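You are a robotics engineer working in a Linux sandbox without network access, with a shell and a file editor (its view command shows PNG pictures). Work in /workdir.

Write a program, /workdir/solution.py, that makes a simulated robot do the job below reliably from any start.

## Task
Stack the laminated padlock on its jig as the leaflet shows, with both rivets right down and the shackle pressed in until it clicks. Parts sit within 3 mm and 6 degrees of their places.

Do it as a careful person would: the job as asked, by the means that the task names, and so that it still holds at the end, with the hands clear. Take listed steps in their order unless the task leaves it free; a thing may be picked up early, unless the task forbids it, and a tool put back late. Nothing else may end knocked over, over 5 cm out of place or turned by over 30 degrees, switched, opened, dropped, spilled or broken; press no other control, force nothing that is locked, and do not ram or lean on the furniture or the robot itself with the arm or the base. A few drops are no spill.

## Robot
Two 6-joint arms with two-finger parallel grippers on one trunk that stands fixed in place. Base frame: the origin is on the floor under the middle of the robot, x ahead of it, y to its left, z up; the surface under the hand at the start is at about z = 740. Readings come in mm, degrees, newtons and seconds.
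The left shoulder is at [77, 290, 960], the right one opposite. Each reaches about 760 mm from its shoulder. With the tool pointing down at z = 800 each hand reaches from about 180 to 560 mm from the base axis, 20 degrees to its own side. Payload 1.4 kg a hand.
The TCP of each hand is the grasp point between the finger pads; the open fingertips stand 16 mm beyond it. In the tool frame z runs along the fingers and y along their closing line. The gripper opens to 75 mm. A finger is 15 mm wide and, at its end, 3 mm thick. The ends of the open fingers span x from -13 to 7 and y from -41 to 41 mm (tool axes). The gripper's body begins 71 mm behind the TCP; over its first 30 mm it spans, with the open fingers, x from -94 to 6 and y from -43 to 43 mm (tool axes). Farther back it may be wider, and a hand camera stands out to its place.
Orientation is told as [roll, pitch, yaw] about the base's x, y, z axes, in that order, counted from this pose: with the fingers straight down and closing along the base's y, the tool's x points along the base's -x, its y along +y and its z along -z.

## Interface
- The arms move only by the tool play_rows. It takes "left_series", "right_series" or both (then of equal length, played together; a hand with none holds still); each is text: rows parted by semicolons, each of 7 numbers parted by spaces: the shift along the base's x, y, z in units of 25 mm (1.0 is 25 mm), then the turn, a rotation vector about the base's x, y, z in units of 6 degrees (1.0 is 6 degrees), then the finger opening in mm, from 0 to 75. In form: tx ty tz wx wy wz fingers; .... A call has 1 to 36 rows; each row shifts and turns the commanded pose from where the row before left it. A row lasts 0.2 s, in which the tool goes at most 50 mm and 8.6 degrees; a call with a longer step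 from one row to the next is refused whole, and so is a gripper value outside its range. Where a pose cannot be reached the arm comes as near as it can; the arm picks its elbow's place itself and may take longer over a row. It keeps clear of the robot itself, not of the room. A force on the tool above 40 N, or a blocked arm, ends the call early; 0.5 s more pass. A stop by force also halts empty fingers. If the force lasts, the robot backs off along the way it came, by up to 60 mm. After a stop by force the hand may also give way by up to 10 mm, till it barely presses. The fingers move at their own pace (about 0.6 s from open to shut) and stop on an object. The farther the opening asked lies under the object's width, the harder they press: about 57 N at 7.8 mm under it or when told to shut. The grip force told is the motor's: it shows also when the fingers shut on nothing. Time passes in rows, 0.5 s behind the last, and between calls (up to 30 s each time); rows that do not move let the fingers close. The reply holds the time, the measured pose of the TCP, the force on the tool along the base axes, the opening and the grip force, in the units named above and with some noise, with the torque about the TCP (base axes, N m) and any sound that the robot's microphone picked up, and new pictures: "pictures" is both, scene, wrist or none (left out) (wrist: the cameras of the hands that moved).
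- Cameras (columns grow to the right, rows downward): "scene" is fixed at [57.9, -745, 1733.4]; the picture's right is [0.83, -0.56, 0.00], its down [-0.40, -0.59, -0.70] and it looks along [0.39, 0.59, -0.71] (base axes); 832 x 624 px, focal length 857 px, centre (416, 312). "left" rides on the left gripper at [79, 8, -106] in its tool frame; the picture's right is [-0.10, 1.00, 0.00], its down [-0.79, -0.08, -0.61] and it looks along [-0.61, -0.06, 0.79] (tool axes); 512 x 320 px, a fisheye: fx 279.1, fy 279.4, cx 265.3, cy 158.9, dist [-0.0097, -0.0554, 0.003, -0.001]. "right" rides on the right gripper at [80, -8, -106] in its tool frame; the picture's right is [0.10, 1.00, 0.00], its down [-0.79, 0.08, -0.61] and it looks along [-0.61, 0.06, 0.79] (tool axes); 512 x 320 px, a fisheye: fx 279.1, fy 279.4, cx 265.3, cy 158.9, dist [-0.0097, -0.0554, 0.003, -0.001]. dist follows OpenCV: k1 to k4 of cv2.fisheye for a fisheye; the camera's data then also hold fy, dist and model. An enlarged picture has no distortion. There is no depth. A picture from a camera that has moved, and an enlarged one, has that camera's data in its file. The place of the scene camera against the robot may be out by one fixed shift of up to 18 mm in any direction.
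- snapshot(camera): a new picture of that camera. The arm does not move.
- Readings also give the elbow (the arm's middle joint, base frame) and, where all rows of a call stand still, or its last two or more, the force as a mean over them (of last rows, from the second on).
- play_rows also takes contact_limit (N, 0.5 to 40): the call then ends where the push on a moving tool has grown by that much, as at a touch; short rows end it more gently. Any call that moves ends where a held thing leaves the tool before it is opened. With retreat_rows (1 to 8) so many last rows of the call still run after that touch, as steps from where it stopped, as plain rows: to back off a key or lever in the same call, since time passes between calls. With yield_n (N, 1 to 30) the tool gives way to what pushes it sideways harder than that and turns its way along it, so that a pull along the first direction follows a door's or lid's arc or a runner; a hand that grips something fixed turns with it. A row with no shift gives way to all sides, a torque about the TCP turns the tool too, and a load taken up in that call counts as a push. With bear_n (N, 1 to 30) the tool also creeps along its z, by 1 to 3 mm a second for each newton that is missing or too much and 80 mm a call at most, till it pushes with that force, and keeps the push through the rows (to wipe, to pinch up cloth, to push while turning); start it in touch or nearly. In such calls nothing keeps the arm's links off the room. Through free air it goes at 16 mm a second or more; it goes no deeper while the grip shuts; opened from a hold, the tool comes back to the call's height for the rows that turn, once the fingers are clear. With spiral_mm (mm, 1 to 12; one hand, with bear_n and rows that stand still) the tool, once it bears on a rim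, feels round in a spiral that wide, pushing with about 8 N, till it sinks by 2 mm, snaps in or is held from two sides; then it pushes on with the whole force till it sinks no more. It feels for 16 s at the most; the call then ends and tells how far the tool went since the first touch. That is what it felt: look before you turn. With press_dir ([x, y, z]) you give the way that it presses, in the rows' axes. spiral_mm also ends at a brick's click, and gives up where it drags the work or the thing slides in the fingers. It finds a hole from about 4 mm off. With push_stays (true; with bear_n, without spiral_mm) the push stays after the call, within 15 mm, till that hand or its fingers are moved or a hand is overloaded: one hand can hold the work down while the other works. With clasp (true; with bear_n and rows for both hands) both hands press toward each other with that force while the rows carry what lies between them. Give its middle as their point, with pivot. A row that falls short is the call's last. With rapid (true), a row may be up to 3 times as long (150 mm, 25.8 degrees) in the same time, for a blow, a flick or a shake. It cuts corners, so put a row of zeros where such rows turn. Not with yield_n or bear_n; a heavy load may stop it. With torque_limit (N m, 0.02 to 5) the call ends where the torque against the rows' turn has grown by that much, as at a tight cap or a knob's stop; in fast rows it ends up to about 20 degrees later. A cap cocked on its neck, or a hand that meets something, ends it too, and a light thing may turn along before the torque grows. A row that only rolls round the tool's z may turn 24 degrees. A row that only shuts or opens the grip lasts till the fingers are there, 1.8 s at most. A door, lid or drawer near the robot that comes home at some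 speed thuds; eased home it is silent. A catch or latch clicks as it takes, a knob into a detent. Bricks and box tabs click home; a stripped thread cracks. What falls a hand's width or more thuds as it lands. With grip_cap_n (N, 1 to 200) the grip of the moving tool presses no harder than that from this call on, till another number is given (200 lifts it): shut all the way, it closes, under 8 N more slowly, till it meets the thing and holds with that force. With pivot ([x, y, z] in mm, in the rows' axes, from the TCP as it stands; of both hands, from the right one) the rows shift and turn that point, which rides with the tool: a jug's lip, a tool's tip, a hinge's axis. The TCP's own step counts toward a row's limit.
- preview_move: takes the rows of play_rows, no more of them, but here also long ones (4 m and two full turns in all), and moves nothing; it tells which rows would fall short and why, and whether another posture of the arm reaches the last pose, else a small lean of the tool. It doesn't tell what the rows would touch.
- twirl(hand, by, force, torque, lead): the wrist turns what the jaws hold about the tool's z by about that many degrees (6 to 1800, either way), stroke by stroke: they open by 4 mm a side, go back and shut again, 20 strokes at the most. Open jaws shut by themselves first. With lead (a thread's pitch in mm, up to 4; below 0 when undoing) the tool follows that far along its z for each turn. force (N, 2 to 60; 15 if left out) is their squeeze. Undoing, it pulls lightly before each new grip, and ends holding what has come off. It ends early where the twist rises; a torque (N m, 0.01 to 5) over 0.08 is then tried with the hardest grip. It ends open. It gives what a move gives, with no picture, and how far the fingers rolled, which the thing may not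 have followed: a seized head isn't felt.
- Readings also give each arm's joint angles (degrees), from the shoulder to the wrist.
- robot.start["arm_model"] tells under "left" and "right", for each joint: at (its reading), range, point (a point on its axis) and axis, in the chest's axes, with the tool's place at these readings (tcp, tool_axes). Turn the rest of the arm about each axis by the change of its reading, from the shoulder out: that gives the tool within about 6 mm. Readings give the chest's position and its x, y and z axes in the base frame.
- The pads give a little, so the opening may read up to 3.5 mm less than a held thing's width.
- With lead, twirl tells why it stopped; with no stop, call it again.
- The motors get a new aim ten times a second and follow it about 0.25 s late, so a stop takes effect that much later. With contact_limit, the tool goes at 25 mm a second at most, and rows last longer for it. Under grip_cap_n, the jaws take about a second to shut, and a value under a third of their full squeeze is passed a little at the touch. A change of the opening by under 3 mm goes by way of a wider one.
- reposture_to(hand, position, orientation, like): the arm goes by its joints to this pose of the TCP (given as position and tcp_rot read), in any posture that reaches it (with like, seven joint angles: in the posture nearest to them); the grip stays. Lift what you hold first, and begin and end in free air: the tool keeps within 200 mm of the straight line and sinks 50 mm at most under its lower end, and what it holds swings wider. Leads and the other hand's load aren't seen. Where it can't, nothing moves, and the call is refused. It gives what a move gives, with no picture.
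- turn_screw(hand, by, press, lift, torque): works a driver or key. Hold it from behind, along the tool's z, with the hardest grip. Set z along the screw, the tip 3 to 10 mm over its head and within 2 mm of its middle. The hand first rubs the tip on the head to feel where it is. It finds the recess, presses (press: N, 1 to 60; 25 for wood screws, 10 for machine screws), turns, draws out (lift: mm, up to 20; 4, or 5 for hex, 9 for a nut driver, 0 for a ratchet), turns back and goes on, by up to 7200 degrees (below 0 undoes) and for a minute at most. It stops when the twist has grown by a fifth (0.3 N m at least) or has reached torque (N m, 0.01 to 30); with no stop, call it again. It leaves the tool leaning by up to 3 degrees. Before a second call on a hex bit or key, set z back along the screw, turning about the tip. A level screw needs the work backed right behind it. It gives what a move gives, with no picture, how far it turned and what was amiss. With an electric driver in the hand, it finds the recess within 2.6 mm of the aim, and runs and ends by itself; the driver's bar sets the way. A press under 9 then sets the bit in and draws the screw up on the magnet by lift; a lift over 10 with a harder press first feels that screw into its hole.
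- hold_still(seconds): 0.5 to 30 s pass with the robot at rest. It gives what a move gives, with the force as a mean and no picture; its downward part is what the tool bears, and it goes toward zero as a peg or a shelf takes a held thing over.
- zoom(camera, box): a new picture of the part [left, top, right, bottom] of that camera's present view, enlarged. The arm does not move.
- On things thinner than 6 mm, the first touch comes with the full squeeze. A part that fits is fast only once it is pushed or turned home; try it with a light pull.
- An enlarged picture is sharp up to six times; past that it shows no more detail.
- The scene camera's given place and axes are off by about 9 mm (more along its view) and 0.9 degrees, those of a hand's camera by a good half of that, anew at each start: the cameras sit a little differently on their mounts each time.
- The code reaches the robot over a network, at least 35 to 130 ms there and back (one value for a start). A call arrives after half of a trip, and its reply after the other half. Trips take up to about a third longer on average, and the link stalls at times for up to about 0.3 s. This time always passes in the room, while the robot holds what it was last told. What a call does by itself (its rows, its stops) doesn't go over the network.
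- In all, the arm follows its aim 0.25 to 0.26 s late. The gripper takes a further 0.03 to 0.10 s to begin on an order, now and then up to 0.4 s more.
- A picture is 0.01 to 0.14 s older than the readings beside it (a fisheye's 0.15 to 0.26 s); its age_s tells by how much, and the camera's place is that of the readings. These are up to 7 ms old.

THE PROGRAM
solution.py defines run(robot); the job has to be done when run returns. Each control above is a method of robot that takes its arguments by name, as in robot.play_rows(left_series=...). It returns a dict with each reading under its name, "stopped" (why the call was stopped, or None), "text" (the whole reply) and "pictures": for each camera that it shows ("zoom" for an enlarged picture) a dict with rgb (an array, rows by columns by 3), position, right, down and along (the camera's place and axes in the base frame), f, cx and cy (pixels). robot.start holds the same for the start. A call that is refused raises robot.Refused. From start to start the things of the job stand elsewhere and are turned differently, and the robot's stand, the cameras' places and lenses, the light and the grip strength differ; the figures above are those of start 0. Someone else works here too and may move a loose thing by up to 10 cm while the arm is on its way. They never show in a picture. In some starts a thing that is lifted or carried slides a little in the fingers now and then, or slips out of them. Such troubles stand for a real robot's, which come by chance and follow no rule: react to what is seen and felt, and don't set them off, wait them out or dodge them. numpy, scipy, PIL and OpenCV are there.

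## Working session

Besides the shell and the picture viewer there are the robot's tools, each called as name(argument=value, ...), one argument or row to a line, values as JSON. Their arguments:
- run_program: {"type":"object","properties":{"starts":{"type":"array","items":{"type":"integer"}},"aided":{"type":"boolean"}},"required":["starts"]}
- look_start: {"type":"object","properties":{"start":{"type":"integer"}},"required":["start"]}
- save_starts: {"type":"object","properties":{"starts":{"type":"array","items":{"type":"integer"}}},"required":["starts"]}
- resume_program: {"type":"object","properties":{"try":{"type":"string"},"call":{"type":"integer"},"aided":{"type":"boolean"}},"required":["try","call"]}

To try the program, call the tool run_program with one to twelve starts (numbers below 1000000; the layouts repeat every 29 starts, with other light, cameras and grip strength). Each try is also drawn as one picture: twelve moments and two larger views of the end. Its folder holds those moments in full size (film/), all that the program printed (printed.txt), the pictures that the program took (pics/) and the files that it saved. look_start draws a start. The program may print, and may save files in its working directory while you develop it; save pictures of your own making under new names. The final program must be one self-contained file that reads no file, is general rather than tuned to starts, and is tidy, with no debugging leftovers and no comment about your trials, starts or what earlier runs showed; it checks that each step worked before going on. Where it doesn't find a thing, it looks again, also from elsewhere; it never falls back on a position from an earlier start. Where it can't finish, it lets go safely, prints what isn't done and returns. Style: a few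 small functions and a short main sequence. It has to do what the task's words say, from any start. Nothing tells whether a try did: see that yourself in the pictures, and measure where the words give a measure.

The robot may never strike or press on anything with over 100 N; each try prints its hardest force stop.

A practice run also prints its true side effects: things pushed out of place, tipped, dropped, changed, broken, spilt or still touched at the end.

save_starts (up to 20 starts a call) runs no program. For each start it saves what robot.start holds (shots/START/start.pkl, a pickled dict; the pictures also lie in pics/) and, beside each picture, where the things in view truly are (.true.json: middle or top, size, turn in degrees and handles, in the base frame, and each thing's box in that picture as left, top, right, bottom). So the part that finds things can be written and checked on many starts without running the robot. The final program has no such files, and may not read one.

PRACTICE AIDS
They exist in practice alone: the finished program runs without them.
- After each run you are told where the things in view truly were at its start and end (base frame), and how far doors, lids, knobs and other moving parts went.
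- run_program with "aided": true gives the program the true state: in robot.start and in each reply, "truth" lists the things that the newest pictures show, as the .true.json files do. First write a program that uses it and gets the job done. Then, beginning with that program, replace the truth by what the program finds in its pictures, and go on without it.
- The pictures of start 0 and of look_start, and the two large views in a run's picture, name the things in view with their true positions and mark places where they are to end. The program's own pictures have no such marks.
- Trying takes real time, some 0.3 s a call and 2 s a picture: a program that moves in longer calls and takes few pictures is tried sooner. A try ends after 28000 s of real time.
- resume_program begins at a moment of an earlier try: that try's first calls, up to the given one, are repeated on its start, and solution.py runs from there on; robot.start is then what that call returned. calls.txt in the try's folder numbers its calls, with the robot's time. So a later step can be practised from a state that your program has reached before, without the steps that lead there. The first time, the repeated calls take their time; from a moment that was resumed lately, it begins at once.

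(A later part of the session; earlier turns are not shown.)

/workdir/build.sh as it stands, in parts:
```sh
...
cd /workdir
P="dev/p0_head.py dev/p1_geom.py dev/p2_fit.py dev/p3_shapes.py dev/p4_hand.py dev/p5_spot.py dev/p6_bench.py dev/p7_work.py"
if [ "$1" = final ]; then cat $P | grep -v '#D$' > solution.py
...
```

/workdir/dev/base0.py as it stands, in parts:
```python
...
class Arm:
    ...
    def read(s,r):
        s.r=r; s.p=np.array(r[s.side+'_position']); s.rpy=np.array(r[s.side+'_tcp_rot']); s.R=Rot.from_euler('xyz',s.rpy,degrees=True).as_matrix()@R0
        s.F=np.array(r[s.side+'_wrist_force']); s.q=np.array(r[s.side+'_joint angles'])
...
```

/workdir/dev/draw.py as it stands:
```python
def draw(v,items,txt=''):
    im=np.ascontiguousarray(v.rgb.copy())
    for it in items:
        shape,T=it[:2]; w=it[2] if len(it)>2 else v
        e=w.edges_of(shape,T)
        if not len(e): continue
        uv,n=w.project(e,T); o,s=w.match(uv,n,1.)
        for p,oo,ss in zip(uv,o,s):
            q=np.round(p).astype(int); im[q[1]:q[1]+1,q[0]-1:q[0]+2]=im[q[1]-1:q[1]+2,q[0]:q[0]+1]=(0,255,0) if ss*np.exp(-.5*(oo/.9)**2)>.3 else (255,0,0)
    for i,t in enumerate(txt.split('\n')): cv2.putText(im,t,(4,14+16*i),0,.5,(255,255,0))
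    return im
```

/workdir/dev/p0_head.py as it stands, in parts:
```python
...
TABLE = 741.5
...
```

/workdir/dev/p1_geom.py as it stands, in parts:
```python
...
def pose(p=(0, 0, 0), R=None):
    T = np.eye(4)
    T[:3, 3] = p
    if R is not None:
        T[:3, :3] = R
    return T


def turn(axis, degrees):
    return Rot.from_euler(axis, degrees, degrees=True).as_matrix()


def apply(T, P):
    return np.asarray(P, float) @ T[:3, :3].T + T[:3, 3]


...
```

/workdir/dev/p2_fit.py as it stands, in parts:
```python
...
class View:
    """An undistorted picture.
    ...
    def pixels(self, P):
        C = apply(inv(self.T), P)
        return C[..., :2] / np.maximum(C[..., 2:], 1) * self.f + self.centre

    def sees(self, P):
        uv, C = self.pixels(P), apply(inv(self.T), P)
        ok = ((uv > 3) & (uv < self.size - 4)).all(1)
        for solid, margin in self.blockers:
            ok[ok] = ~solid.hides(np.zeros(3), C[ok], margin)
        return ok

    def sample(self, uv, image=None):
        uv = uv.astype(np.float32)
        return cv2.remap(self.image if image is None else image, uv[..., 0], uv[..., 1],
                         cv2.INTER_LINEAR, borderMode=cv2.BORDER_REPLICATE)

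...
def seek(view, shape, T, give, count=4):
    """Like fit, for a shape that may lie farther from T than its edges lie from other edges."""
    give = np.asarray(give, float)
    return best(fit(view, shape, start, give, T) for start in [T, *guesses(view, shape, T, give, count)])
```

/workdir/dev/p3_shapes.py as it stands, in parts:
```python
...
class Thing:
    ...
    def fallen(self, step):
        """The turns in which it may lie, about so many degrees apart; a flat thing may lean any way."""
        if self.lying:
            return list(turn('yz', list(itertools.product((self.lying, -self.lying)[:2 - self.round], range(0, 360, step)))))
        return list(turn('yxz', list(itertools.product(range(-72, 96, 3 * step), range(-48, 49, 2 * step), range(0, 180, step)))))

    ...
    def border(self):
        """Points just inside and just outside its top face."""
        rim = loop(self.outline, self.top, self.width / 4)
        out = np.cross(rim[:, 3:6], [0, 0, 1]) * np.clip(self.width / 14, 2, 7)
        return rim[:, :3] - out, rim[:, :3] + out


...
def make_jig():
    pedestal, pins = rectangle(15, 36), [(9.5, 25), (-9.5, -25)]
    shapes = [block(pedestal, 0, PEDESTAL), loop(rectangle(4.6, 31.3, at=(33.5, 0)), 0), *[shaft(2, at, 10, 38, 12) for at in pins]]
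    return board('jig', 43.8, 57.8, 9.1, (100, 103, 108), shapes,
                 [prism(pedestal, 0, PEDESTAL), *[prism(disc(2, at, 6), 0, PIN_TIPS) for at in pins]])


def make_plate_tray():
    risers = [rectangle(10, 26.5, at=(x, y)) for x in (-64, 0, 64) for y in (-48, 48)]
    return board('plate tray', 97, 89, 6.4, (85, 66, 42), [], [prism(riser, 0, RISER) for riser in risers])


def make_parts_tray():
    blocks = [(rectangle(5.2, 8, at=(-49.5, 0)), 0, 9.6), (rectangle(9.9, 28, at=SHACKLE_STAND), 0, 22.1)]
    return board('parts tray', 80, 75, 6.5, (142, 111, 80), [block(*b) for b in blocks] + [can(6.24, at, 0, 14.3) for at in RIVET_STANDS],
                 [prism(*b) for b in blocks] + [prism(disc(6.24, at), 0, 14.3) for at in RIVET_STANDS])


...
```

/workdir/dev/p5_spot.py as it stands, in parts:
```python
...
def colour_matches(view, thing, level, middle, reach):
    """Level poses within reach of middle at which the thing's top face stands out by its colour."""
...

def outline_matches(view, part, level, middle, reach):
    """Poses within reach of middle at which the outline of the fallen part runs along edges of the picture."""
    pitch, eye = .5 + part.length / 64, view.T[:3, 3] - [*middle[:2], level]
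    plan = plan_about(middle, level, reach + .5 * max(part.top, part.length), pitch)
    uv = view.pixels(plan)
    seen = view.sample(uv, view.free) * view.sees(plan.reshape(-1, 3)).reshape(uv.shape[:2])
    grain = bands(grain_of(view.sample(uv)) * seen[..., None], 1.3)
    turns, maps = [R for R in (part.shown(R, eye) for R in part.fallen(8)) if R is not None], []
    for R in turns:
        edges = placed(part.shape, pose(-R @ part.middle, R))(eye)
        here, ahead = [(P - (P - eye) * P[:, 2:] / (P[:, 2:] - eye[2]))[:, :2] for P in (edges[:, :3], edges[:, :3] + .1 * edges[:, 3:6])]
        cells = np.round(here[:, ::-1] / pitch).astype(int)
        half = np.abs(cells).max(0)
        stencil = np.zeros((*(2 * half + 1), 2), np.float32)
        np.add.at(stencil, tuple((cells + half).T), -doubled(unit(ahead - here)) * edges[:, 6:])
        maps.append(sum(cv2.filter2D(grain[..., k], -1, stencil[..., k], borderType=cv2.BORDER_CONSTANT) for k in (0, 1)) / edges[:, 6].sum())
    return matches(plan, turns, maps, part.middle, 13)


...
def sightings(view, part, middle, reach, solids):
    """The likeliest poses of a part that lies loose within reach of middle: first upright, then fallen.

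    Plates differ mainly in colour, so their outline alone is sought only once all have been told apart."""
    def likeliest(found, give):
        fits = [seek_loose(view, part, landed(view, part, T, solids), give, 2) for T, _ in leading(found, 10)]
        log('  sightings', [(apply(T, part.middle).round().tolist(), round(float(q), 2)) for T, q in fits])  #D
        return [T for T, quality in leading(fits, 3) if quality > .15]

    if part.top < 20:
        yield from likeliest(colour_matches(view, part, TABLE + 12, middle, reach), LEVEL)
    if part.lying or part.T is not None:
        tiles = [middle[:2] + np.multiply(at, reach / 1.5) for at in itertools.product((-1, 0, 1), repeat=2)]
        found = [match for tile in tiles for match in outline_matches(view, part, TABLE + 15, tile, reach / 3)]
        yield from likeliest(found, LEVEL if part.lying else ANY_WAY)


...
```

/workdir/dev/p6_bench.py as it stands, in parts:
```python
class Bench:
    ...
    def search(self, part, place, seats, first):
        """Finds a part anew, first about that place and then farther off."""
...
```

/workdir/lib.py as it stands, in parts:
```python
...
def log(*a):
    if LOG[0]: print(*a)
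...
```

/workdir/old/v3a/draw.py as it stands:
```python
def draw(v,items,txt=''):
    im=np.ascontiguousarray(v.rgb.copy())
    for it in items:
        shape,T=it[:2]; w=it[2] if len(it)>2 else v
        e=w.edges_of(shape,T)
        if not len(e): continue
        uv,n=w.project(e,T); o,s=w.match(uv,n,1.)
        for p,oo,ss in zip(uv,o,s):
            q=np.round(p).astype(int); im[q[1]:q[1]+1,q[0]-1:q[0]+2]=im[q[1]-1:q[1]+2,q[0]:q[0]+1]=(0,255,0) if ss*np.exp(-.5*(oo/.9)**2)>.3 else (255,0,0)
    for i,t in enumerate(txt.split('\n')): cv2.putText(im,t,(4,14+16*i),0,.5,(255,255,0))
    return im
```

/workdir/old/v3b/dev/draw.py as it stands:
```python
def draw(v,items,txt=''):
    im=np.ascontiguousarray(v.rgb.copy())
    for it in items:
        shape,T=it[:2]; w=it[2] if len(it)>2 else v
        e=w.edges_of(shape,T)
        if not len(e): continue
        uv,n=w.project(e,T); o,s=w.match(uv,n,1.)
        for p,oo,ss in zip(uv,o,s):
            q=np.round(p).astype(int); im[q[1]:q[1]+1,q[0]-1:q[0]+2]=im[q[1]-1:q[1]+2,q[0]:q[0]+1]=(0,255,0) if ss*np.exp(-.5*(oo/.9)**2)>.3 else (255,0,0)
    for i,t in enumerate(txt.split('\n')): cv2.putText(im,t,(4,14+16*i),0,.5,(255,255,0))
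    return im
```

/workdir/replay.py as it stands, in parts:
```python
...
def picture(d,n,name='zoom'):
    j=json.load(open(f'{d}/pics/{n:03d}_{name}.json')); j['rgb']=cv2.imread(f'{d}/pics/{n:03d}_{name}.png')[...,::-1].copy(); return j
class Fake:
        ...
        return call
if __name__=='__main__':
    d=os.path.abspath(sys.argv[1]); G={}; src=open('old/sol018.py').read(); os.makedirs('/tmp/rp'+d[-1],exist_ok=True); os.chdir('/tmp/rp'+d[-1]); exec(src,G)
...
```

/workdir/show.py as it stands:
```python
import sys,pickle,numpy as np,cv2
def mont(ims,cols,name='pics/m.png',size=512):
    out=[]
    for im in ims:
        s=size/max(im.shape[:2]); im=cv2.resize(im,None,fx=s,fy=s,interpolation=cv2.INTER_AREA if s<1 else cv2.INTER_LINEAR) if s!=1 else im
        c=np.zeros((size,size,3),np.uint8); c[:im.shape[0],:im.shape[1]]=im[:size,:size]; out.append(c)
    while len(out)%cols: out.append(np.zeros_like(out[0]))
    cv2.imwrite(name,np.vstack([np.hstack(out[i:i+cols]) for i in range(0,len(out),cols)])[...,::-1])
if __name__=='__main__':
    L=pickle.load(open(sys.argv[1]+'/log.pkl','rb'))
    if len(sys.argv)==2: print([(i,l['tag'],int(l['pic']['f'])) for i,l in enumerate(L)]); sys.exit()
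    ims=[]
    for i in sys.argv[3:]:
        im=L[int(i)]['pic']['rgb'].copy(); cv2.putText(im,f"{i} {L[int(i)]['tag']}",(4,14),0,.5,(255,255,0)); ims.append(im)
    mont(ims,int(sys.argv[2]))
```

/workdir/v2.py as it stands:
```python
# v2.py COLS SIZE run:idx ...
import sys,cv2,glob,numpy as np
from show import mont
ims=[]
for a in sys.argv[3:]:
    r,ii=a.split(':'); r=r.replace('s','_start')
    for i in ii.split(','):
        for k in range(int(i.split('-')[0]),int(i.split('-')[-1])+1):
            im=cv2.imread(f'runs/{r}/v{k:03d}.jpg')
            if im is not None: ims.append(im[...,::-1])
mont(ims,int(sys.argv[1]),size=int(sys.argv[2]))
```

```bash
cd /workdir && grep -vE '  play' runs/027_start33/log.txt | sed -E 's/ +/ /g' | cut -c1-150 | sed -n '3,45p'; python v2.py 4 420 027s33:2-13
```

```text
[4] PIC 2 jig 0.31 [544.41 -84.40 740.63 -4.50 5.71 -3.89]
[4] PIC 3 plate tray 0.83 [526.97 109.45 752.78 -1.14 -0.41 -0.91]
[6] PIC 4 jig 0.33 [666.37 146.24 718.71 -0.29 -0.40 -3.86]
[6] PIC 5 plate tray 0.83 [527.07 110.71 747.80 0.02 -0.25 -0.96]
[8] PIC 6 jig 0.11 [378.86 121.33 757.44 0.56 -0.89 -0.79]
[8] PIC 7 plate tray 0.84 [525.31 105.14 748.74 0.22 0.32 -0.89]
[10] PIC 8 jig 0.80 [506.49 -54.45 746.60 -0.71 -0.85 -0.94]
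[10] PIC 9 plate tray 0.85 [525.82 109.94 753.27 0.10 0.38 -0.93]
[11] locate 0.75 doubt 1.2 [-0.14 0.16 0.39 -0.01 -0.05 0.01] twist -0.003
[11] PIC 10 overlook
[11] sightings [([463.0, 63.0, 760.0], 0.64)]
[12] scrutinise keyhole plate 0.49 [463.05 62.64 760.38] borne 0.59 [463.08 62.78 760.48] 1 free 0.71 [464.70 62.97 758.22] 0
[12] PIC 11 keyhole plate 0.55 [463.08 62.78 760.48] tilt 1 TRUE [462.0, 70.0, 760.0] yaw -90.0 tilt 0 z [758.0, 763.0]
[12] sightings [([465.0, 158.0, 760.0], 0.66), ([589.0, 61.0, 760.0], 0.58), ([543.0, 162.0, 744.0], 0.49), ([658.0, -10.0, 746.0], 0.43), ([478.0, 19
[13] scrutinise core plate 0.69 [465.00 158.28 760.35] borne 0.78 [464.81 158.14 760.46] 1 free 0.82 [465.99 158.80 758.81] 0
[13] PIC 12 core plate 0.74 [464.81 158.14 760.46] tilt 1 TRUE [462.0, 166.0, 760.0] yaw -90.0 tilt 0 z [758.0, 763.0]
[13] sightings [([589.0, 61.0, 760.0], 0.58), ([543.0, 162.0, 744.0], 0.49), ([658.0, -10.0, 746.0], 0.43), ([664.0, 133.0, 744.0], 0.26), ([647.0, -2
[14] scrutinise core plate 0.54 [589.42 60.68 760.38] borne 0.59 [589.08 60.75 760.50] 1 free 0.70 [592.16 60.95 757.81] 0
[14] PIC 13 core plate 0.55 [589.08 60.75 760.50] tilt 1 TRUE [590.0, 70.0, 760.0] yaw -90.0 tilt 0 z [758.0, 763.0]
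[15] scrutinise core plate 0.48 [543.84 161.71 744.00] borne 0.49 [540.35 160.78 746.15] 4 free 0.64 [542.71 161.40 743.67] 4
[15] PIC 14 core plate 0.48 [543.84 161.71 744.00] tilt 0 TRUE [526.0, 166.0, 760.0] yaw -90.0 tilt 0 z [758.0, 763.0]
[16] scrutinise core plate 0.34 [657.61 -10.24 745.80] borne 0.41 [657.00 -11.12 752.24] 22 free 0.45 [660.46 -11.91 749.47] 22
[16] PIC 15 core plate 0.37 [657.00 -11.12 752.24] tilt 22 TRUE [590.0, 70.0, 760.0] yaw -90.0 tilt 0 z [758.0, 763.0]
[16] sightings [([543.0, 162.0, 744.0], 0.49), ([658.0, -10.0, 746.0], 0.43), ([664.0, 133.0, 744.0], 0.26), ([647.0, -24.0, 744.0], 0.08), ([404.0, 4
[17] scrutinise core plate 0.47 [543.94 161.64 744.00] borne 0.50 [541.74 161.00 745.60] 3 free 0.66 [543.18 161.42 743.90] 4
[17] PIC 16 core plate 0.47 [543.94 161.64 744.00] tilt 0 TRUE [526.0, 166.0, 760.0] yaw -90.0 tilt 0 z [758.0, 763.0]
[18] scrutinise core plate 0.34 [657.61 -10.52 745.80] borne 0.42 [657.24 -10.53 752.08] 22 free 0.45 [660.55 -11.28 749.42] 22
[18] PIC 17 core plate 0.38 [657.24 -10.53 752.08] tilt 22 TRUE [590.0, 70.0, 760.0] yaw -90.0 tilt 0 z [758.0, 763.0]
[19] scrutinise core plate 0.46 [669.62 131.75 744.02] borne 0.32 [657.81 128.86 758.87] 21 free 0.60 [672.29 132.36 747.67] 21
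[19] PIC 18 core plate 0.46 [669.62 131.75 744.02] tilt 0 TRUE [590.0, 70.0, 760.0] yaw -90.0 tilt 0 z [758.0, 763.0]
[19] sightings [([610.0, 160.0, 744.0], 0.34), ([582.0, 142.0, 754.0], 0.26), ([598.0, 115.0, 750.0], 0.13), ([646.0, 141.0, 744.0], 0.12), ([573.0, 1
[20] scrutinise latch plate 0.43 [610.25 160.46 744.00] borne 0.44 [608.76 160.07 745.05] 2 free 0.43 [610.00 160.32 743.97] 2
[20] PIC 19 latch plate 0.43 [610.25 160.46 744.00] tilt 0 TRUE [590.0, 166.0, 760.0] yaw -90.0 tilt 0 z [758.0, 763.0]
[21] scrutinise latch plate 0.24 [581.95 142.46 754.40] borne 0.19 [568.35 140.76 760.71] 17 free 0.21 [578.51 143.38 751.54] 19
[21] PIC 20 latch plate 0.24 [581.95 142.46 754.40] tilt 0 TRUE [590.0, 166.0, 760.0] yaw -90.0 tilt 0 z [758.0, 763.0]
[21] sightings [([528.0, 56.0, 760.0], 0.62), ([528.0, 45.0, 760.0], 0.26), ([516.0, 71.0, 756.0], 0.18)]
[22] scrutinise shackle plate 0.42 [527.69 56.28 760.38] borne 0.55 [527.30 55.94 760.54] 2 free 0.70 [530.44 56.06 757.21] 0
[22] PIC 21 shackle plate 0.51 [527.30 55.94 760.54] tilt 2 TRUE [528.0, 64.0, 760.0] yaw -86.0 tilt 0 z [758.0, 763.0]
[23] scrutinise shackle plate 0.21 [528.03 51.06 760.40] borne 0.56 [527.34 56.04 760.54] 2 free 0.69 [530.30 56.15 757.40] 0
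[23] PIC 22 shackle plate 0.52 [527.34 56.04 760.54] tilt 2 TRUE [528.0, 64.0, 760.0] yaw -86.0 tilt 0 z [758.0, 763.0]
[24] scrutinise shackle plate 0.17 [514.18 74.94 755.80] borne 0.19 [514.48 74.26 754.46] 8 free 0.19 [513.69 74.15 755.37] 8
[24] PIC 23 shackle plate 0.17 [514.18 74.94 755.80] tilt 0 TRUE [528.0, 64.0, 760.0] yaw -86.0 tilt 0 z [758.0, 763.0]
[26] PIC 24 jig 0.18 [656.35 235.76 765.69 -1.98 -1.16 -48.49]
```

View /workdir/pics/m.png

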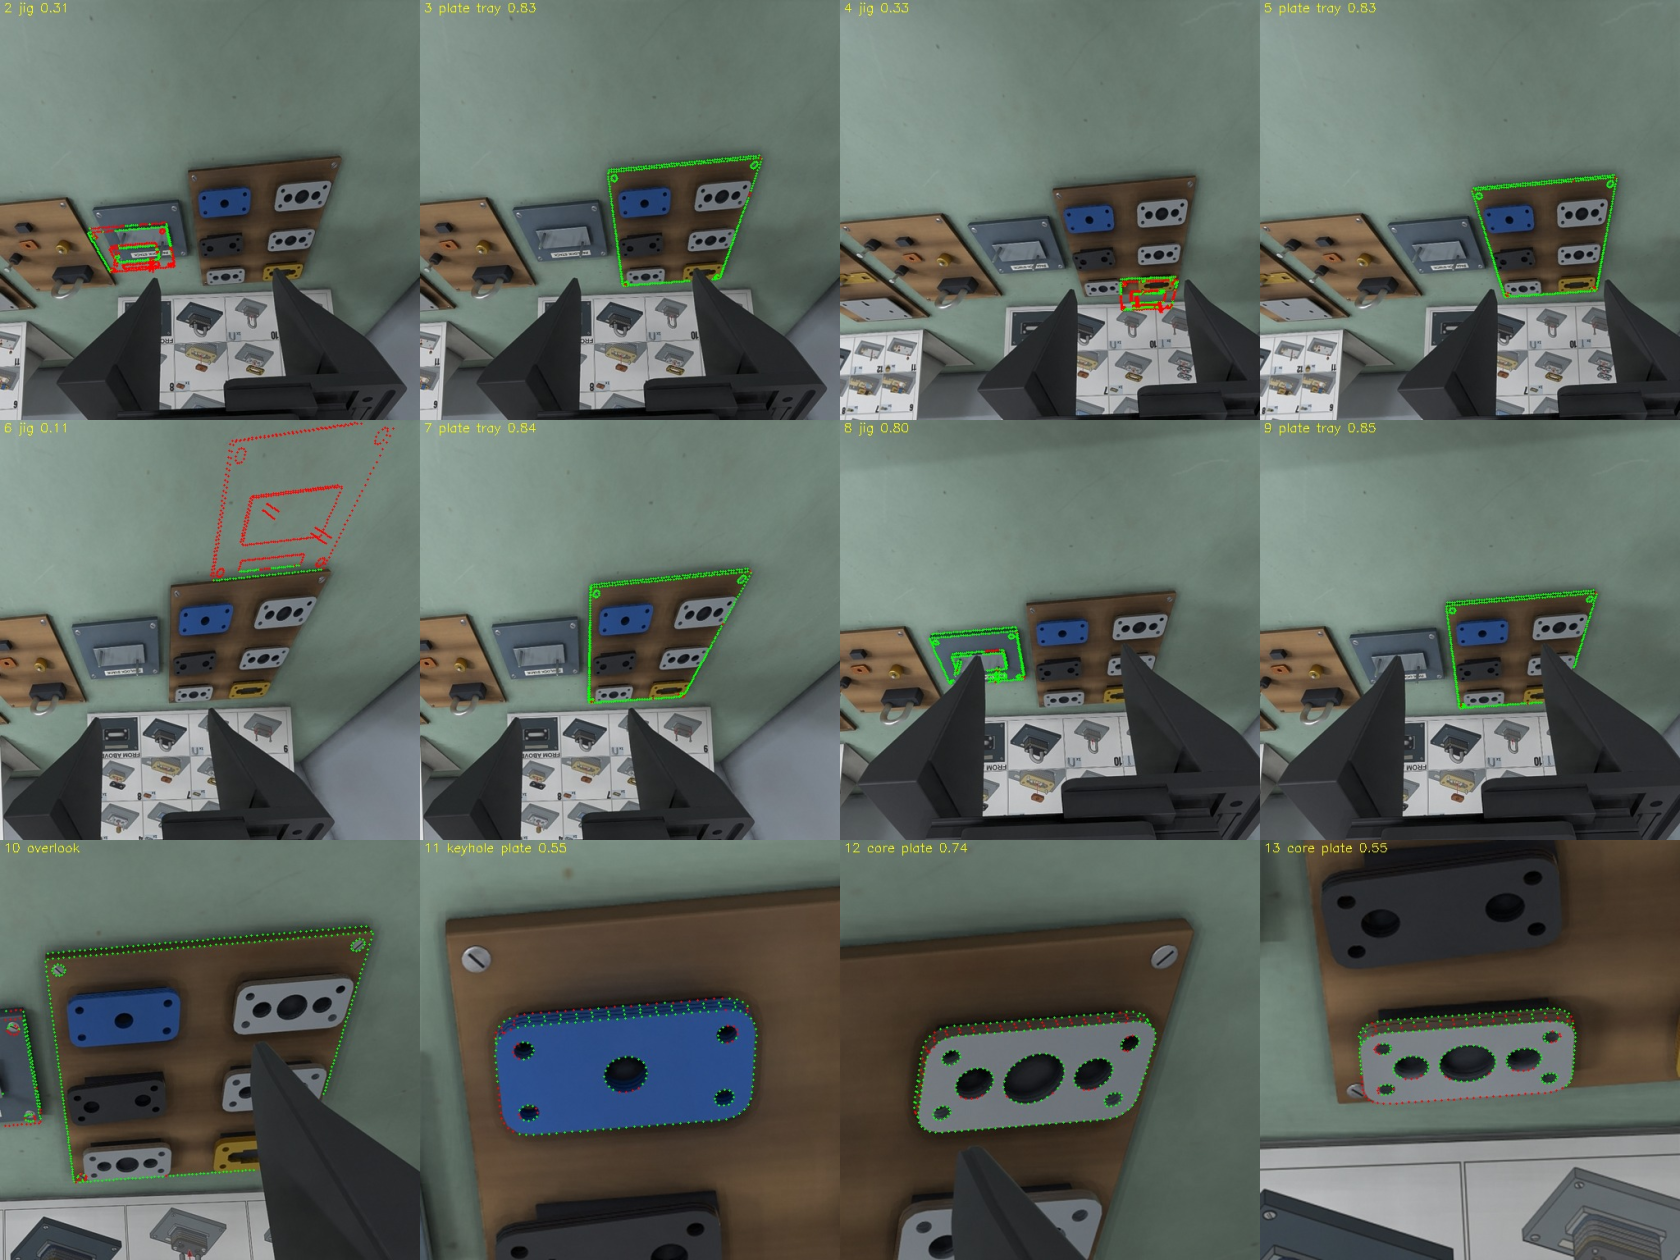

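```bash
cd /workdir && cat replay.py && cat > t17.py <<'E'
# board finder on the first wide views of both hands
from lib import *
import re
def cases():
    for d in sorted(glob.glob('runs/02[0267]_start*')):
        L=open(d+'/log.txt').read(); f=Fake(d)
        for m in re.finditer(r'\[(\d+)\] PIC \d+ jig (\d\.\d\d) \[(.*?)\]\n\[\d+\] PIC \d+ (\w+ tray)',L):
            yield d[5:],View(picture(f.d,f.idx[int(m[1])])),float(m[2]),m[4]
if __name__=='__main__':
    jig=make_jig(); cols={}; seen=set()
    for run,v,q,tray in cases():
        key=(run.split('start')[1],tray,tuple((v.T[:3,3]/30).round()))
        if key in seen: continue
        seen.add(key); middle=np.array([515,50 if tray[1]=='l' else -130,TABLE])
        T,q=seek(v,jig.shape,pose((506,-47,750.6)),[15,15,10,3,3,3],8)
        if q<.55: print(run,tray,'no reference'); continue
        ins,out=[apply(T,b) for b in jig.border()]
        a,b=[np.median(v.sample(v.pixels(P[v.sees(P)])[None])[0],0) for P in (ins,out)]
        cols.setdefault(tray,[]).append((a,b,v,T,middle,run))
    pickle.dump({k:[(a,b,run) for a,b,v,T,m,run in r] for k,r in cols.items()},open('/tmp/jig.pkl','wb'))
    for k,r in cols.items():
        for j in (0,1):
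            A=np.array([x[j] for x in r]); m=np.median(A,0); d=A-m; g=d.mean(1); print(k,len(r),(np.exp(m)-25).round(),'grey',np.percentile(g,[0,10,90,100]),'hue',np.percentile(norm(d-g[:,None],axis=1),[50,90,100]))
    for colour in ((85,100,115),(80,92,104),(75,90,105),(70,88,110)):
        jig.colour=np.log(np.add(colour,25.)); ranks=[]; ratio=[]
        for r in cols.values():
            for a,b,v,T,middle,run in r:
                M=colour_matches(v,jig,jig.level,middle,230); uv=v.pixels(T[:3,3])
                ok=[norm(v.pixels(X[:3,3])-uv)*norm(T[:3,3]-v.T[:3,3])/v.f<12 for X,_ in M]
                ranks.append(ok.index(True) if any(ok) else 9); ratio.append(M[ranks[-1]][1] if any(ok) else 0)
        print(colour,np.bincount(ranks),np.percentile(ratio,[0,5,25,50]))
E
OMP_NUM_THREADS=1 python t17.py 2>&1 | tail -20
```

```text
import sys,os,json,pickle,glob,cv2,numpy as np
def picture(d,n,name='zoom'):
    j=json.load(open(f'{d}/pics/{n:03d}_{name}.json')); j['rgb']=cv2.imread(f'{d}/pics/{n:03d}_{name}.png')[...,::-1].copy(); return j
class Fake:
    class Refused(Exception): pass
    def __init__(s,d,n=0):
        s.d=d; s.R,st=pickle.load(open(d+'/record.pkl','rb')); s.start=dict(st); s.n=n
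        s.idx=dict(zip([i for i,r in enumerate(s.R,1) if r[0]=='zoom'],sorted(int(os.path.basename(f).split('_')[0]) for f in glob.glob(d+'/pics/*_zoom.png'))))
        s.start['pictures']={c:picture(d,0,c) for c in ('left','right','scene')}
    def __getattr__(s,name):
        def call(**k):
            nm,_,r=s.R[s.n]; s.n+=1; assert nm==name,(s.n,nm,name); r=dict(r)
            if name=='zoom': r['pictures']={'zoom':picture(s.d,s.idx[s.n])}
            return r
        return call
if __name__=='__main__':
    d=os.path.abspath(sys.argv[1]); G={}; src=open('old/sol018.py').read(); os.makedirs('/tmp/rp'+d[-1],exist_ok=True); os.chdir('/tmp/rp'+d[-1]); exec(src,G)
    W=[]; B=G['Bench']; real=B.watch
    def watch(b,hand,part,goal,guide=None):
        W.append(dict(n=G['STATE']['calls'],state=G['copy'].deepcopy(G['snapshot_state'](b)),side=hand.side,part=b.things.index(part),goal=goal,guide=guide and b.things.index(guide)))
        return real(b,hand,part,goal,guide)
    B.watch=watch; G['show']=lambda *a:None
    f=Fake(d); G['run'](f); pickle.dump(W,open(d+'/watch.pkl','wb')); print(d,len(W),f.n,len(f.R))
plate tray 56 [ 91.  96. 103.] grey [-0.17 -0.12  0.1   0.3 ] hue [0.03 0.07 0.11]
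plate tray 56 [105. 114. 104.] grey [-0.3  -0.17  0.1   0.3 ] hue [0.02 0.06 0.08]
parts tray 42 [ 94.  99. 104.] grey [-0.23 -0.11  0.09  0.15] hue [0.03 0.07 0.08]
parts tray 42 [ 98. 109.  99.] grey [-0.21 -0.13  0.09  0.14] hue [0.03 0.06 0.08]
(85, 100, 115) [89  5  1  0  0  0  0  0  0  3] [0.   0.22 0.34 0.39]
(80, 92, 104) [81  7  1  0  2  0  0  0  0  7] [0.   0.   0.37 0.42]
(75, 90, 105) [81 11  2  0  0  0  0  0  0  4] [0.   0.26 0.36 0.4 ]
(70, 88, 110) [83  7  0  0  0  0  0  0  0  8] [0.   0.   0.27 0.31]
```

```bash
cd /workdir && python - <<'E'
def sub(f,a,b):
    s=open(f).read(); assert a in s,(f,a); open(f,'w').write(s.replace(a,b))
f='dev/p5_spot.py'
sub(f,'''def outline_matches(view, part, level, middle, reach):
    """Poses within reach of middle at which the outline of the fallen part runs along edges of the picture."""''','''def outline_matches(view, part, level, middle, reach, turns):
    """Poses within reach of middle, in one of these turns, at which the part's edges run along edges of the picture."""''')
sub(f,"for R in part.fallen(8)) if R","for R in turns) if R")
sub(f,"TABLE + 15, tile, reach / 3)]","TABLE + 15, tile, reach / 3, part.fallen(8))]")
E
cat > t18.py <<'E'
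from t17 import *
seen=set(); res={}; t0=time.time()
B={'jig':(make_jig(),(506,-47)),'plate tray':(make_plate_tray(),(526,118)),'parts tray':(make_parts_tray(),(526,-207))}
for run,v,q,tray in cases():
    key=(run.split('start')[1],tray,tuple((v.T[:3,3]/30).round()))
    if key in seen: continue
    seen.add(key); middle=np.array([515,50 if tray[1]=='l' else -130,TABLE])
    for name in ('jig',tray):
        b,at=B[name]; T,q=seek(v,b.shape,pose((*at,b.level)),[15,15,10,3,3,3],8)
        if q<.55: continue
        uv=v.pixels(T[:3,3])
        for how,M in (('colour',colour_matches(v,b,b.level,middle,230)),('edges',outline_matches(v,b,b.level,middle,200,turn('z',np.arange(-88,91,4)[:,None])))):
            ok=[norm(v.pixels(X[:3,3])-uv)*norm(T[:3,3]-v.T[:3,3])/v.f<14 for X,_ in M]
            res.setdefault((name,how),[]).append(ok.index(True) if any(ok) else 9)
for k,r in res.items(): print(k,np.bincount(r,minlength=10))
print(time.time()-t0)
E
OMP_NUM_THREADS=1 python t18.py 2>&1 | tail -20
```

```text
('jig', 'colour') [15  4  6  4  4  0  0  0  0 65]
('jig', 'edges') [97  1  0  0  0  0  0  0  0  0]
('plate tray', 'colour') [55  0  0  0  0  0  0  0  0  1]
('plate tray', 'edges') [44  5  0  1  0  0  0  0  0  6]
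('parts tray', 'colour') [42  0  0  0  0  0  0  0  0  0]
('parts tray', 'edges') [42  0  0  0  0  0  0  0  0  0]
84.48377346992493
```

```bash
cd /workdir && for s in 29 31; do grep -n -B9 -A1 TROUBLE runs/027_start$s/log.txt | grep -vE '  play' | sed -E 's/ +/ /g' | cut -c1-170; done
```

```text
813-[405] PIC 143 rivet at [ -6.53 -189.84 -2.58 0.02 0.13 -4.06] TRUE [524.0, -255.0, 765.0] yaw -90.0 tilt 0 z [748.0, 782.0]
815-[406] gripped 7.1 [-0.68 0.75 -0.70 -0.13 -0.12 -0.12]
817-[408] locate 0.43 doubt 6.2 [ 6.91 -24.16 -1.54 -0.01 0.63 4.96] twist -0.062
818-[408] PIC 144 overlook
819-[409] refit rivet 0.67 [ 0.54 -0.11 0.50 -0.46 -0.41 -0.00] 0.77 [ 1.05 -0.22 0.29 -0.89 -0.86 0.02]
820-[409] locate 0.45 doubt 6.2 [ 5.72 -23.16 1.62 -1.70 1.70 3.47] twist -0.062
821-[409] PIC 145 rivet at [ 6.70 -24.46 61.70 -0.41 -0.22 0.50] TRUE [517.0, -95.0, 828.0] yaw -86.0 tilt 2 z [811.0, 845.0]
822:[409] TROUBLE the jig is not seen where it should be
--
873-[435] seated True [-0.19 -0.27 -0.50 0.08 -0.06 -0.00]
874-[435] === STEP 10 cpu 98 t 429.7 517.6
875-[435] plan shackle right direct cost 0.4 own lean 20 tool [20.00 2.38 -0.22] open 54.4 foot 34.0
877-[437] locate 0.42 doubt 5.7 [-9.87 23.54 0.35 -0.19 0.24 -4.10] twist -0.066
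878-[437] PIC 153 overlook
879-[438] locate 0.39 doubt 5.7 [-8.70 17.89 0.55 2.50 1.20 -2.34] twist -0.066
880-[438] refit shackle 0.11 [ 0.35 1.05 0.00 -0.01 0.00 -0.49] 0.21 [ 5.81 10.17 0.18 -0.05 1.57 2.42]
881-[438] PIC 154 shackle at [ 37.12 -120.37 -2.53 2.39 0.19 -4.31] TRUE [562.0, -184.0, 780.0] yaw -90.0 tilt 3 z [746.0, 813.0]
882:[438] TROUBLE the shackle is not seen where it was
--
959-[485] settle 4 [-0.39 -0.27 -1.11 -0.15 1.04 0.14] drift [ 3.05 -0.78 -0.98 -0.05 -0.31 -0.36]
961-[486] gripped 42.1 [ 0.70 -0.12 0.81 0.08 1.03 0.05]
963:[487] TROUBLE stopped in row 8 (right hand): the held thing left the tool; the commanded pose is now the measured one
930-[456] === STEP 8 cpu 117 t 516.5 480.7
931-[456] plan rivet right rough cost 14.3 own lean 79 tool [15.00 -0.00 10.33] open 19.2 foot 29.2
934-[459] locate 0.67 doubt 6.2 [-4.34 -0.61 2.28 -0.07 -0.42 1.91] twist 0.052
935-[459] PIC 165 overlook
936-[460] locate 0.00 doubt 1.2 [0.00 0.00 0.00 0.00 0.00 0.00] twist 0.048
937-[460] refit rivet 0.05 [ 2.54 -0.11 0.02 0.00 -0.02 -0.21] 0.12 [ 2.12 7.11 0.19 -0.21 -0.89 6.88]
938-[460] PIC 166 rivet at [ -22.72 -322.42 -7.14 -8.35 85.71 8.95] TRUE [476.0, -255.0, 765.0] yaw -90.0 tilt 0 z [748.0, 782.0]
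939:[460] TROUBLE the rivet is not seen where it was
```

```bash
cd /workdir && for s in 29 31; do echo == $s; awk '/=== STEP/{exit} /jig/{n++} n>=1' runs/027_start$s/log.txt | grep -E 'PIC .*(jig|tray|rivet|shackle [01]|cylinder|bar)|locate' | sed -E 's/ +/ /g; s/ yaw.*//' | cut -c1-150 | head -30; done; grep -E "locate .* doubt [56]" runs/027_start29/log.txt | sed -E 's/ +/ /g' | tail -22
```

```text
== 29
[4] PIC 2 jig 0.78 [518.41 -53.63 756.56 -2.83 -2.32 4.14]
[4] PIC 3 plate tray 0.82 [523.67 112.06 753.08 0.22 1.43 4.11]
[5] locate 0.66 doubt 1.2 [ 0.06 0.14 0.36 0.01 0.06 -0.02] twist 0.000
[16] PIC 13 jig 0.42 [534.95 -75.07 724.86 3.38 -1.76 90.07]
[16] PIC 14 parts tray 0.82 [ 527.55 -195.44 745.30 2.57 -0.68 -0.01]
[18] PIC 15 jig 0.34 [549.91 -66.22 710.89 -2.65 0.74 89.51]
[18] PIC 16 parts tray 0.83 [ 529.56 -195.19 749.59 -0.08 -0.37 0.28]
[20] PIC 17 jig 0.83 [504.03 -32.07 749.72 0.17 -0.08 0.02]
[20] PIC 18 parts tray 0.80 [ 550.22 -212.36 747.44 0.11 0.59 4.17]
[21] locate 0.63 doubt 1.2 [-0.09 0.20 -0.68 -0.05 -0.13 -0.04] twist -0.068
[22] PIC 20 rivet 0.62 [ 477.64 -243.57 765.03] tilt 0 TRUE [476.0, -255.0, 765.0]
[23] PIC 21 rivet 0.60 [ 525.65 -243.58 765.03] tilt 0 TRUE [524.0, -255.0, 765.0]
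[24] PIC 22 shackle 0.57 [ 564.16 -172.29 778.04] tilt 2 TRUE [562.0, -184.0, 780.0]
[25] PIC 23 lock cylinder 0.57 [ 522.93 -177.30 755.60] tilt 0 TRUE [521.0, -189.0, 758.0]
[26] PIC 24 lock cylinder 0.41 [ 536.20 -318.44 749.01] tilt 90 TRUE [521.0, -189.0, 758.0]
[27] PIC 25 lock cylinder 0.39 [ 538.01 -340.30 750.58] tilt 79 TRUE [521.0, -189.0, 758.0]
[28] PIC 26 lock cylinder 0.58 [ 522.86 -177.33 755.83] tilt 2 TRUE [521.0, -189.0, 758.0]
[29] PIC 27 lock cylinder 0.51 [ 538.99 -333.39 749.40] tilt 90 TRUE [521.0, -189.0, 758.0]
[30] PIC 28 lock cylinder 0.34 [ 637.48 -308.04 749.75] tilt 86 TRUE [521.0, -189.0, 758.0]
[31] PIC 29 locking bar 0.58 [ 480.20 -196.51 759.86] tilt 0 TRUE [478.0, -208.0, 760.0]
== 31
[4] PIC 2 jig 0.77 [500.32 -45.48 744.44 -1.28 0.62 -0.81]
[4] PIC 3 plate tray 0.81 [518.84 119.17 754.41 0.85 1.35 -0.50]
[5] locate 0.66 doubt 1.2 [-0.36 -0.14 -0.21 0.08 -0.15 0.03] twist 0.000
[21] PIC 18 jig 0.24 [ 706.14 -164.86 771.69 -2.95 -2.42 5.32]
[21] PIC 19 parts tray 0.76 [ 529.14 -208.56 745.48 -0.82 0.25 1.21]
[23] PIC 20 jig 0.23 [498.11 -91.62 739.04 0.16 3.33 -85.68]
[23] PIC 21 parts tray 0.76 [ 526.87 -207.81 748.04 0.06 0.12 1.29]
[25] PIC 22 jig 0.70 [507.68 -48.02 751.87 0.14 -1.68 1.25]
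[25] PIC 23 parts tray 0.73 [ 519.25 -207.02 745.78 -0.12 1.07 -0.75]
[26] locate 0.64 doubt 1.2 [-0.03 -0.08 -1.01 -0.03 -0.11 0.03] twist 0.021
[27] PIC 25 rivet 0.47 [ 480.47 -258.14 765.08] tilt 1 TRUE [476.0, -255.0, 765.0]
[28] PIC 26 rivet 0.67 [ 489.79 -364.51 744.65] tilt 86 TRUE [476.0, -255.0, 765.0]
[29] PIC 27 rivet 0.49 [ 528.45 -256.99 765.07] tilt 1 TRUE [524.0, -255.0, 765.0]
[30] PIC 28 rivet 0.35 [ 634.65 -343.62 745.04] tilt 87 TRUE [524.0, -255.0, 765.0]
[31] PIC 29 rivet 0.33 [ 606.96 -320.45 744.65] tilt 86 TRUE [524.0, -255.0, 765.0]
[32] PIC 30 rivet 0.37 [ 501.24 -356.34 744.65] tilt 86 TRUE [524.0, -255.0, 765.0]
[33] PIC 31 shackle 0.51 [ 565.80 -184.75 778.16] tilt 3 TRUE [562.0, -184.0, 780.0]
[34] PIC 32 shackle 0.35 [ 624.24 -322.61 751.15] tilt 89 TRUE [562.0, -184.0, 780.0]
[35] PIC 33 shackle 0.32 [ 624.36 -328.25 751.75] tilt 81 TRUE [562.0, -184.0, 780.0]
[36] PIC 34 shackle 0.22 [ 613.73 -204.76 746.20] tilt 90 TRUE [562.0, -184.0, 780.0]
[37] PIC 35 lock cylinder 0.57 [ 521.56 -170.81 755.60] tilt 0 TRUE [518.0, -169.0, 758.0]
[38] PIC 36 lock cylinder 0.43 [ 542.35 -337.07 750.27] tilt 80 TRUE [518.0, -169.0, 758.0]
[39] PIC 37 lock cylinder 0.32 [ 490.79 -205.82 755.61] tilt 90 TRUE [518.0, -169.0, 758.0]
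[40] PIC 38 lock cylinder 0.58 [ 521.12 -170.74 756.00] tilt 0 TRUE [518.0, -169.0, 758.0]
[41] PIC 39 lock cylinder 0.47 [ 543.32 -342.22 749.39] tilt 90 TRUE [518.0, -169.0, 758.0]
[42] PIC 40 lock cylinder 0.47 [ 543.26 -341.85 749.41] tilt 90 TRUE [518.0, -169.0, 758.0]
[43] PIC 41 locking bar 0.63 [ 495.66 -207.59 750.25] tilt 0 TRUE [492.0, -205.0, 750.0]
[360] locate 0.76 doubt 6.2 [ 1.09 18.67 1.46 0.89 0.90 -3.95] twist -0.079
[372] locate 0.57 doubt 6.2 [ -5.65 -23.00 -0.45 -0.45 -1.45 4.15] twist -0.074
[395] locate 0.67 doubt 6.2 [ 0.37 27.16 1.09 0.86 1.06 -3.85] twist -0.070
[408] locate 0.43 doubt 6.2 [ 6.91 -24.16 -1.54 -0.01 0.63 4.96] twist -0.062
[409] locate 0.45 doubt 6.2 [ 5.72 -23.16 1.62 -1.70 1.70 3.47] twist -0.062
[412] locate 0.53 doubt 6.2 [ 3.86 -23.30 -0.59 -0.28 -0.89 4.21] twist -0.062
[413] locate 0.61 doubt 6.2 [ 4.15 -23.07 -0.75 -0.42 -0.83 4.22] twist -0.062
[437] locate 0.42 doubt 5.7 [-9.87 23.54 0.35 -0.19 0.24 -4.10] twist -0.066
[438] locate 0.39 doubt 5.7 [-8.70 17.89 0.55 2.50 1.20 -2.34] twist -0.066
[444] locate 0.44 doubt 6.2 [-7.98 14.85 1.95 -0.06 0.42 -3.90] twist -0.066
[450] locate 0.44 doubt 6.2 [-5.33 17.92 2.22 -0.03 0.72 -3.81] twist -0.066
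[456] locate 0.47 doubt 6.2 [-11.51 14.53 1.75 -0.39 -0.07 -3.97] twist -0.066
[462] locate 0.46 doubt 6.2 [-7.42 10.77 2.98 -0.18 0.18 -3.51] twist -0.066
[465] locate 0.48 doubt 6.2 [-1.60 14.68 -2.59 0.28 0.27 -0.42] twist -0.067
[466] locate 0.59 doubt 6.2 [-1.68 14.46 -2.68 0.33 0.23 -0.38] twist -0.067
[493] locate 0.42 doubt 6.2 [ 1.91 -5.22 1.95 -0.47 0.12 0.03] twist -0.059
[497] locate 0.62 doubt 5.3 [ 0.53 5.33 -0.70 0.12 0.48 -0.55] twist -0.059
[508] locate 0.50 doubt 6.2 [ 0.64 -10.97 -1.47 -2.36 -1.53 1.46] twist -0.043
[518] locate 0.56 doubt 6.2 [-0.54 -9.59 4.16 1.40 0.29 -1.08] twist -0.045
[522] locate 0.54 doubt 6.2 [ 6.21 4.71 6.52 0.39 -0.70 1.29] twist -0.045
[534] locate 0.49 doubt 6.2 [ 2.18 -16.24 -9.54 0.26 1.44 2.30] twist -0.046
[535] locate 0.57 doubt 6.2 [ 0.64 -16.03 -9.57 0.15 1.06 2.03] twist -0.046
```

```bash
cd /workdir && python v2.py 4 420 027s31:24-27,33,37,165,166; grep -hE "PIC [0-9]+ (rivet|shackle) 0" runs/0{19,20,21,22,26,27}_*/log.txt | python -c "
import sys,re,numpy as np
o={}
for l in sys.stdin:
    m=re.search(r'\[(\d+)\] PIC \d+ (\w+) (0\.\d\d) \[(.*?)\] tilt (\d+)',l)
    if m and int(m[5])<12: o.setdefault((m[2],int(m[1])<60),[]).append(float(m[3]))
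for k,v in o.items(): print(k,len(v),np.sort(v)[:12],np.median(v),np.sort(v)[-8:])
"
```

```text
('rivet', True) 64 [0.47 0.49 0.56 0.56 0.56 0.58 0.58 0.59 0.6  0.6  0.61 0.61] 0.64 [0.68 0.68 0.68 0.68 0.68 0.69 0.69 0.69]
('shackle', True) 32 [0.51 0.53 0.54 0.55 0.55 0.57 0.57 0.57 0.58 0.58 0.58 0.58] 0.59 [0.6  0.61 0.61 0.62 0.62 0.62 0.63 0.63]
('rivet', False) 7 [0.04 0.05 0.05 0.05 0.53 0.68 0.68] 0.05 [0.04 0.05 0.05 0.05 0.53 0.68 0.68]
('shackle', False) 20 [0.06 0.06 0.06 0.06 0.07 0.07 0.07 0.08 0.08 0.08 0.08 0.08] 0.08 [0.08 0.08 0.1  0.15 0.15 0.27 0.61 0.61]
```

View /workdir/pics/m.png

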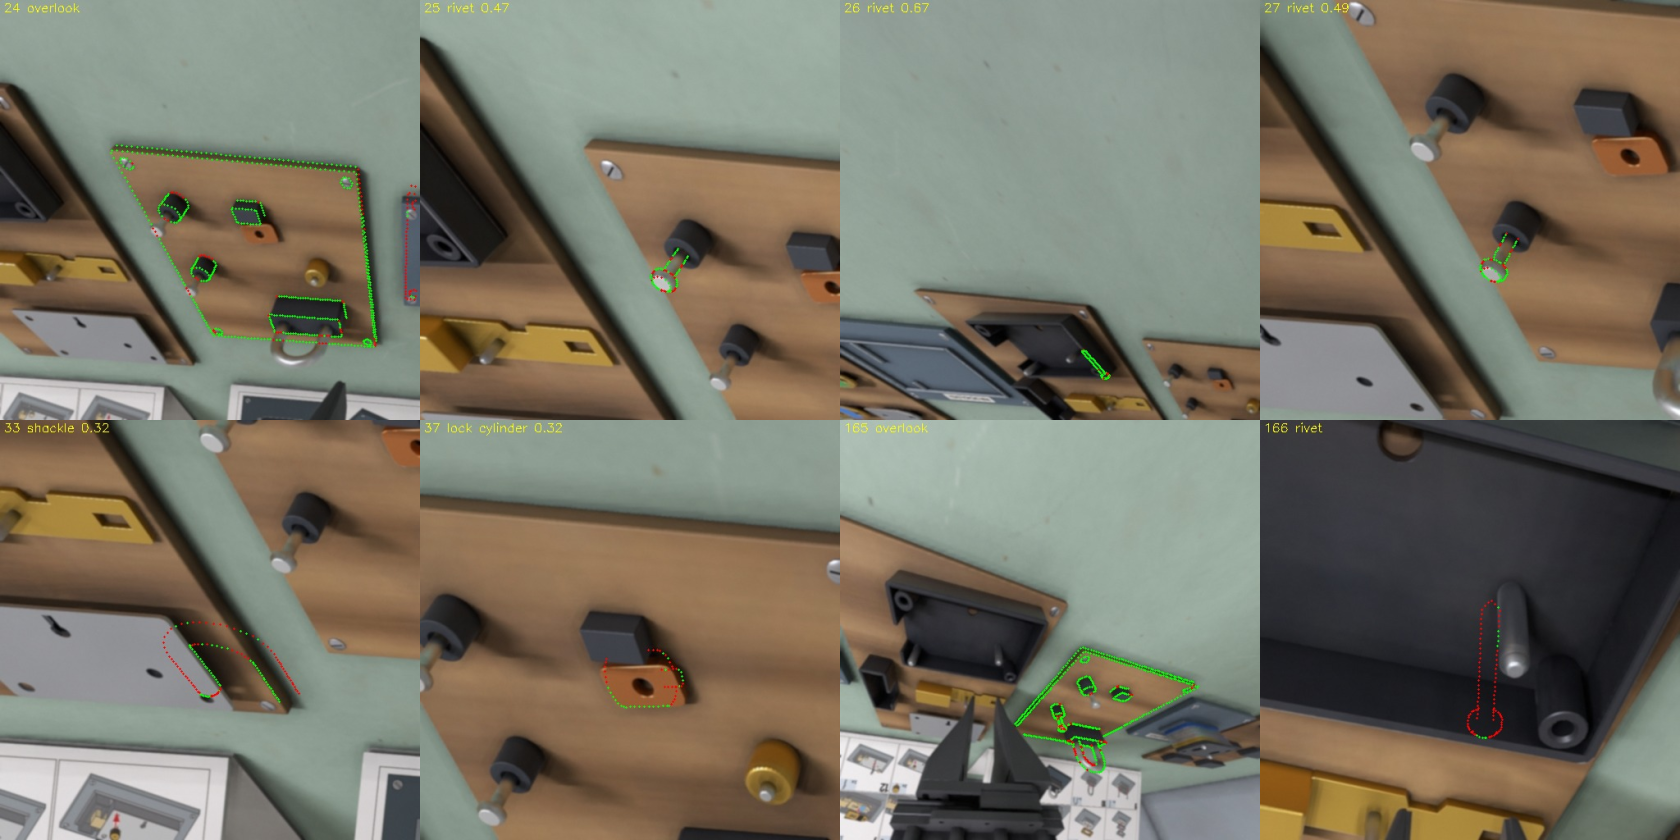

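```bash
cd /workdir && python - <<'E'
from replay import *
f=Fake('runs/027_start31')
for n in range(26,44):
    if f.R[n-1][0]=='zoom':
        p=picture(f.d,f.idx[n]); print(n,f.R[n-1][1]['box'],p['rgb'].shape,'f %.0f'%p['f'],np.round([p['cx'],p['cy']]),np.round(p['along'],2))
E
```

```text
26 [72, 0, 245, 127] (512, 512, 3) f 515 [550. 511.] [ 0.84  0.06 -0.54]
27 [72, 7, 152, 87] (512, 512, 3) f 855 [891. 725.] [ 0.84  0.06 -0.54]
28 [23, 11, 103, 91] (512, 512, 3) f 276 [591. 591.] [ 0.84  0.06 -0.54]
29 [81, 36, 161, 116] (512, 512, 3) f 1040 [925. 648.] [ 0.84  0.06 -0.54]
30 [58, 72, 138, 152] (512, 512, 3) f 985 [998. 478.] [ 0.84  0.06 -0.54]
31 [65, 65, 145, 145] (512, 512, 3) f 1018 [982. 513.] [ 0.84  0.06 -0.54]
32 [29, 16, 109, 96] (512, 512, 3) f 539 [861. 586.] [ 0.84  0.06 -0.54]
33 [132, 66, 212, 146] (512, 512, 3) f 1450 [793. 566.] [ 0.84  0.06 -0.54]
34 [67, 74, 147, 154] (512, 512, 3) f 1059 [992. 478.] [ 0.84  0.06 -0.54]
35 [66, 70, 146, 150] (512, 512, 3) f 1040 [987. 494.] [ 0.84  0.06 -0.54]
36 [130, 70, 210, 150] (512, 512, 3) f 1450 [803. 543.] [ 0.84  0.06 -0.54]
37 [142, 28, 222, 108] (512, 512, 3) f 1381 [727. 768.] [ 0.84  0.06 -0.54]
38 [49, 36, 129, 116] (512, 512, 3) f 793 [940. 590.] [ 0.84  0.06 -0.54]
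39 [118, 4, 198, 84] (512, 512, 3) f 1152 [799. 835.] [ 0.84  0.06 -0.54]
40 [142, 28, 222, 108] (512, 512, 3) f 1381 [727. 768.] [ 0.84  0.06 -0.54]
41 [40, 38, 120, 118] (512, 512, 3) f 726 [935. 566.] [ 0.84  0.06 -0.54]
42 [45, 38, 125, 118] (512, 512, 3) f 768 [941. 576.] [ 0.84  0.06 -0.54]
43 [113, 8, 193, 88] (512, 512, 3) f 1153 [825. 818.] [ 0.84  0.06 -0.54]
```

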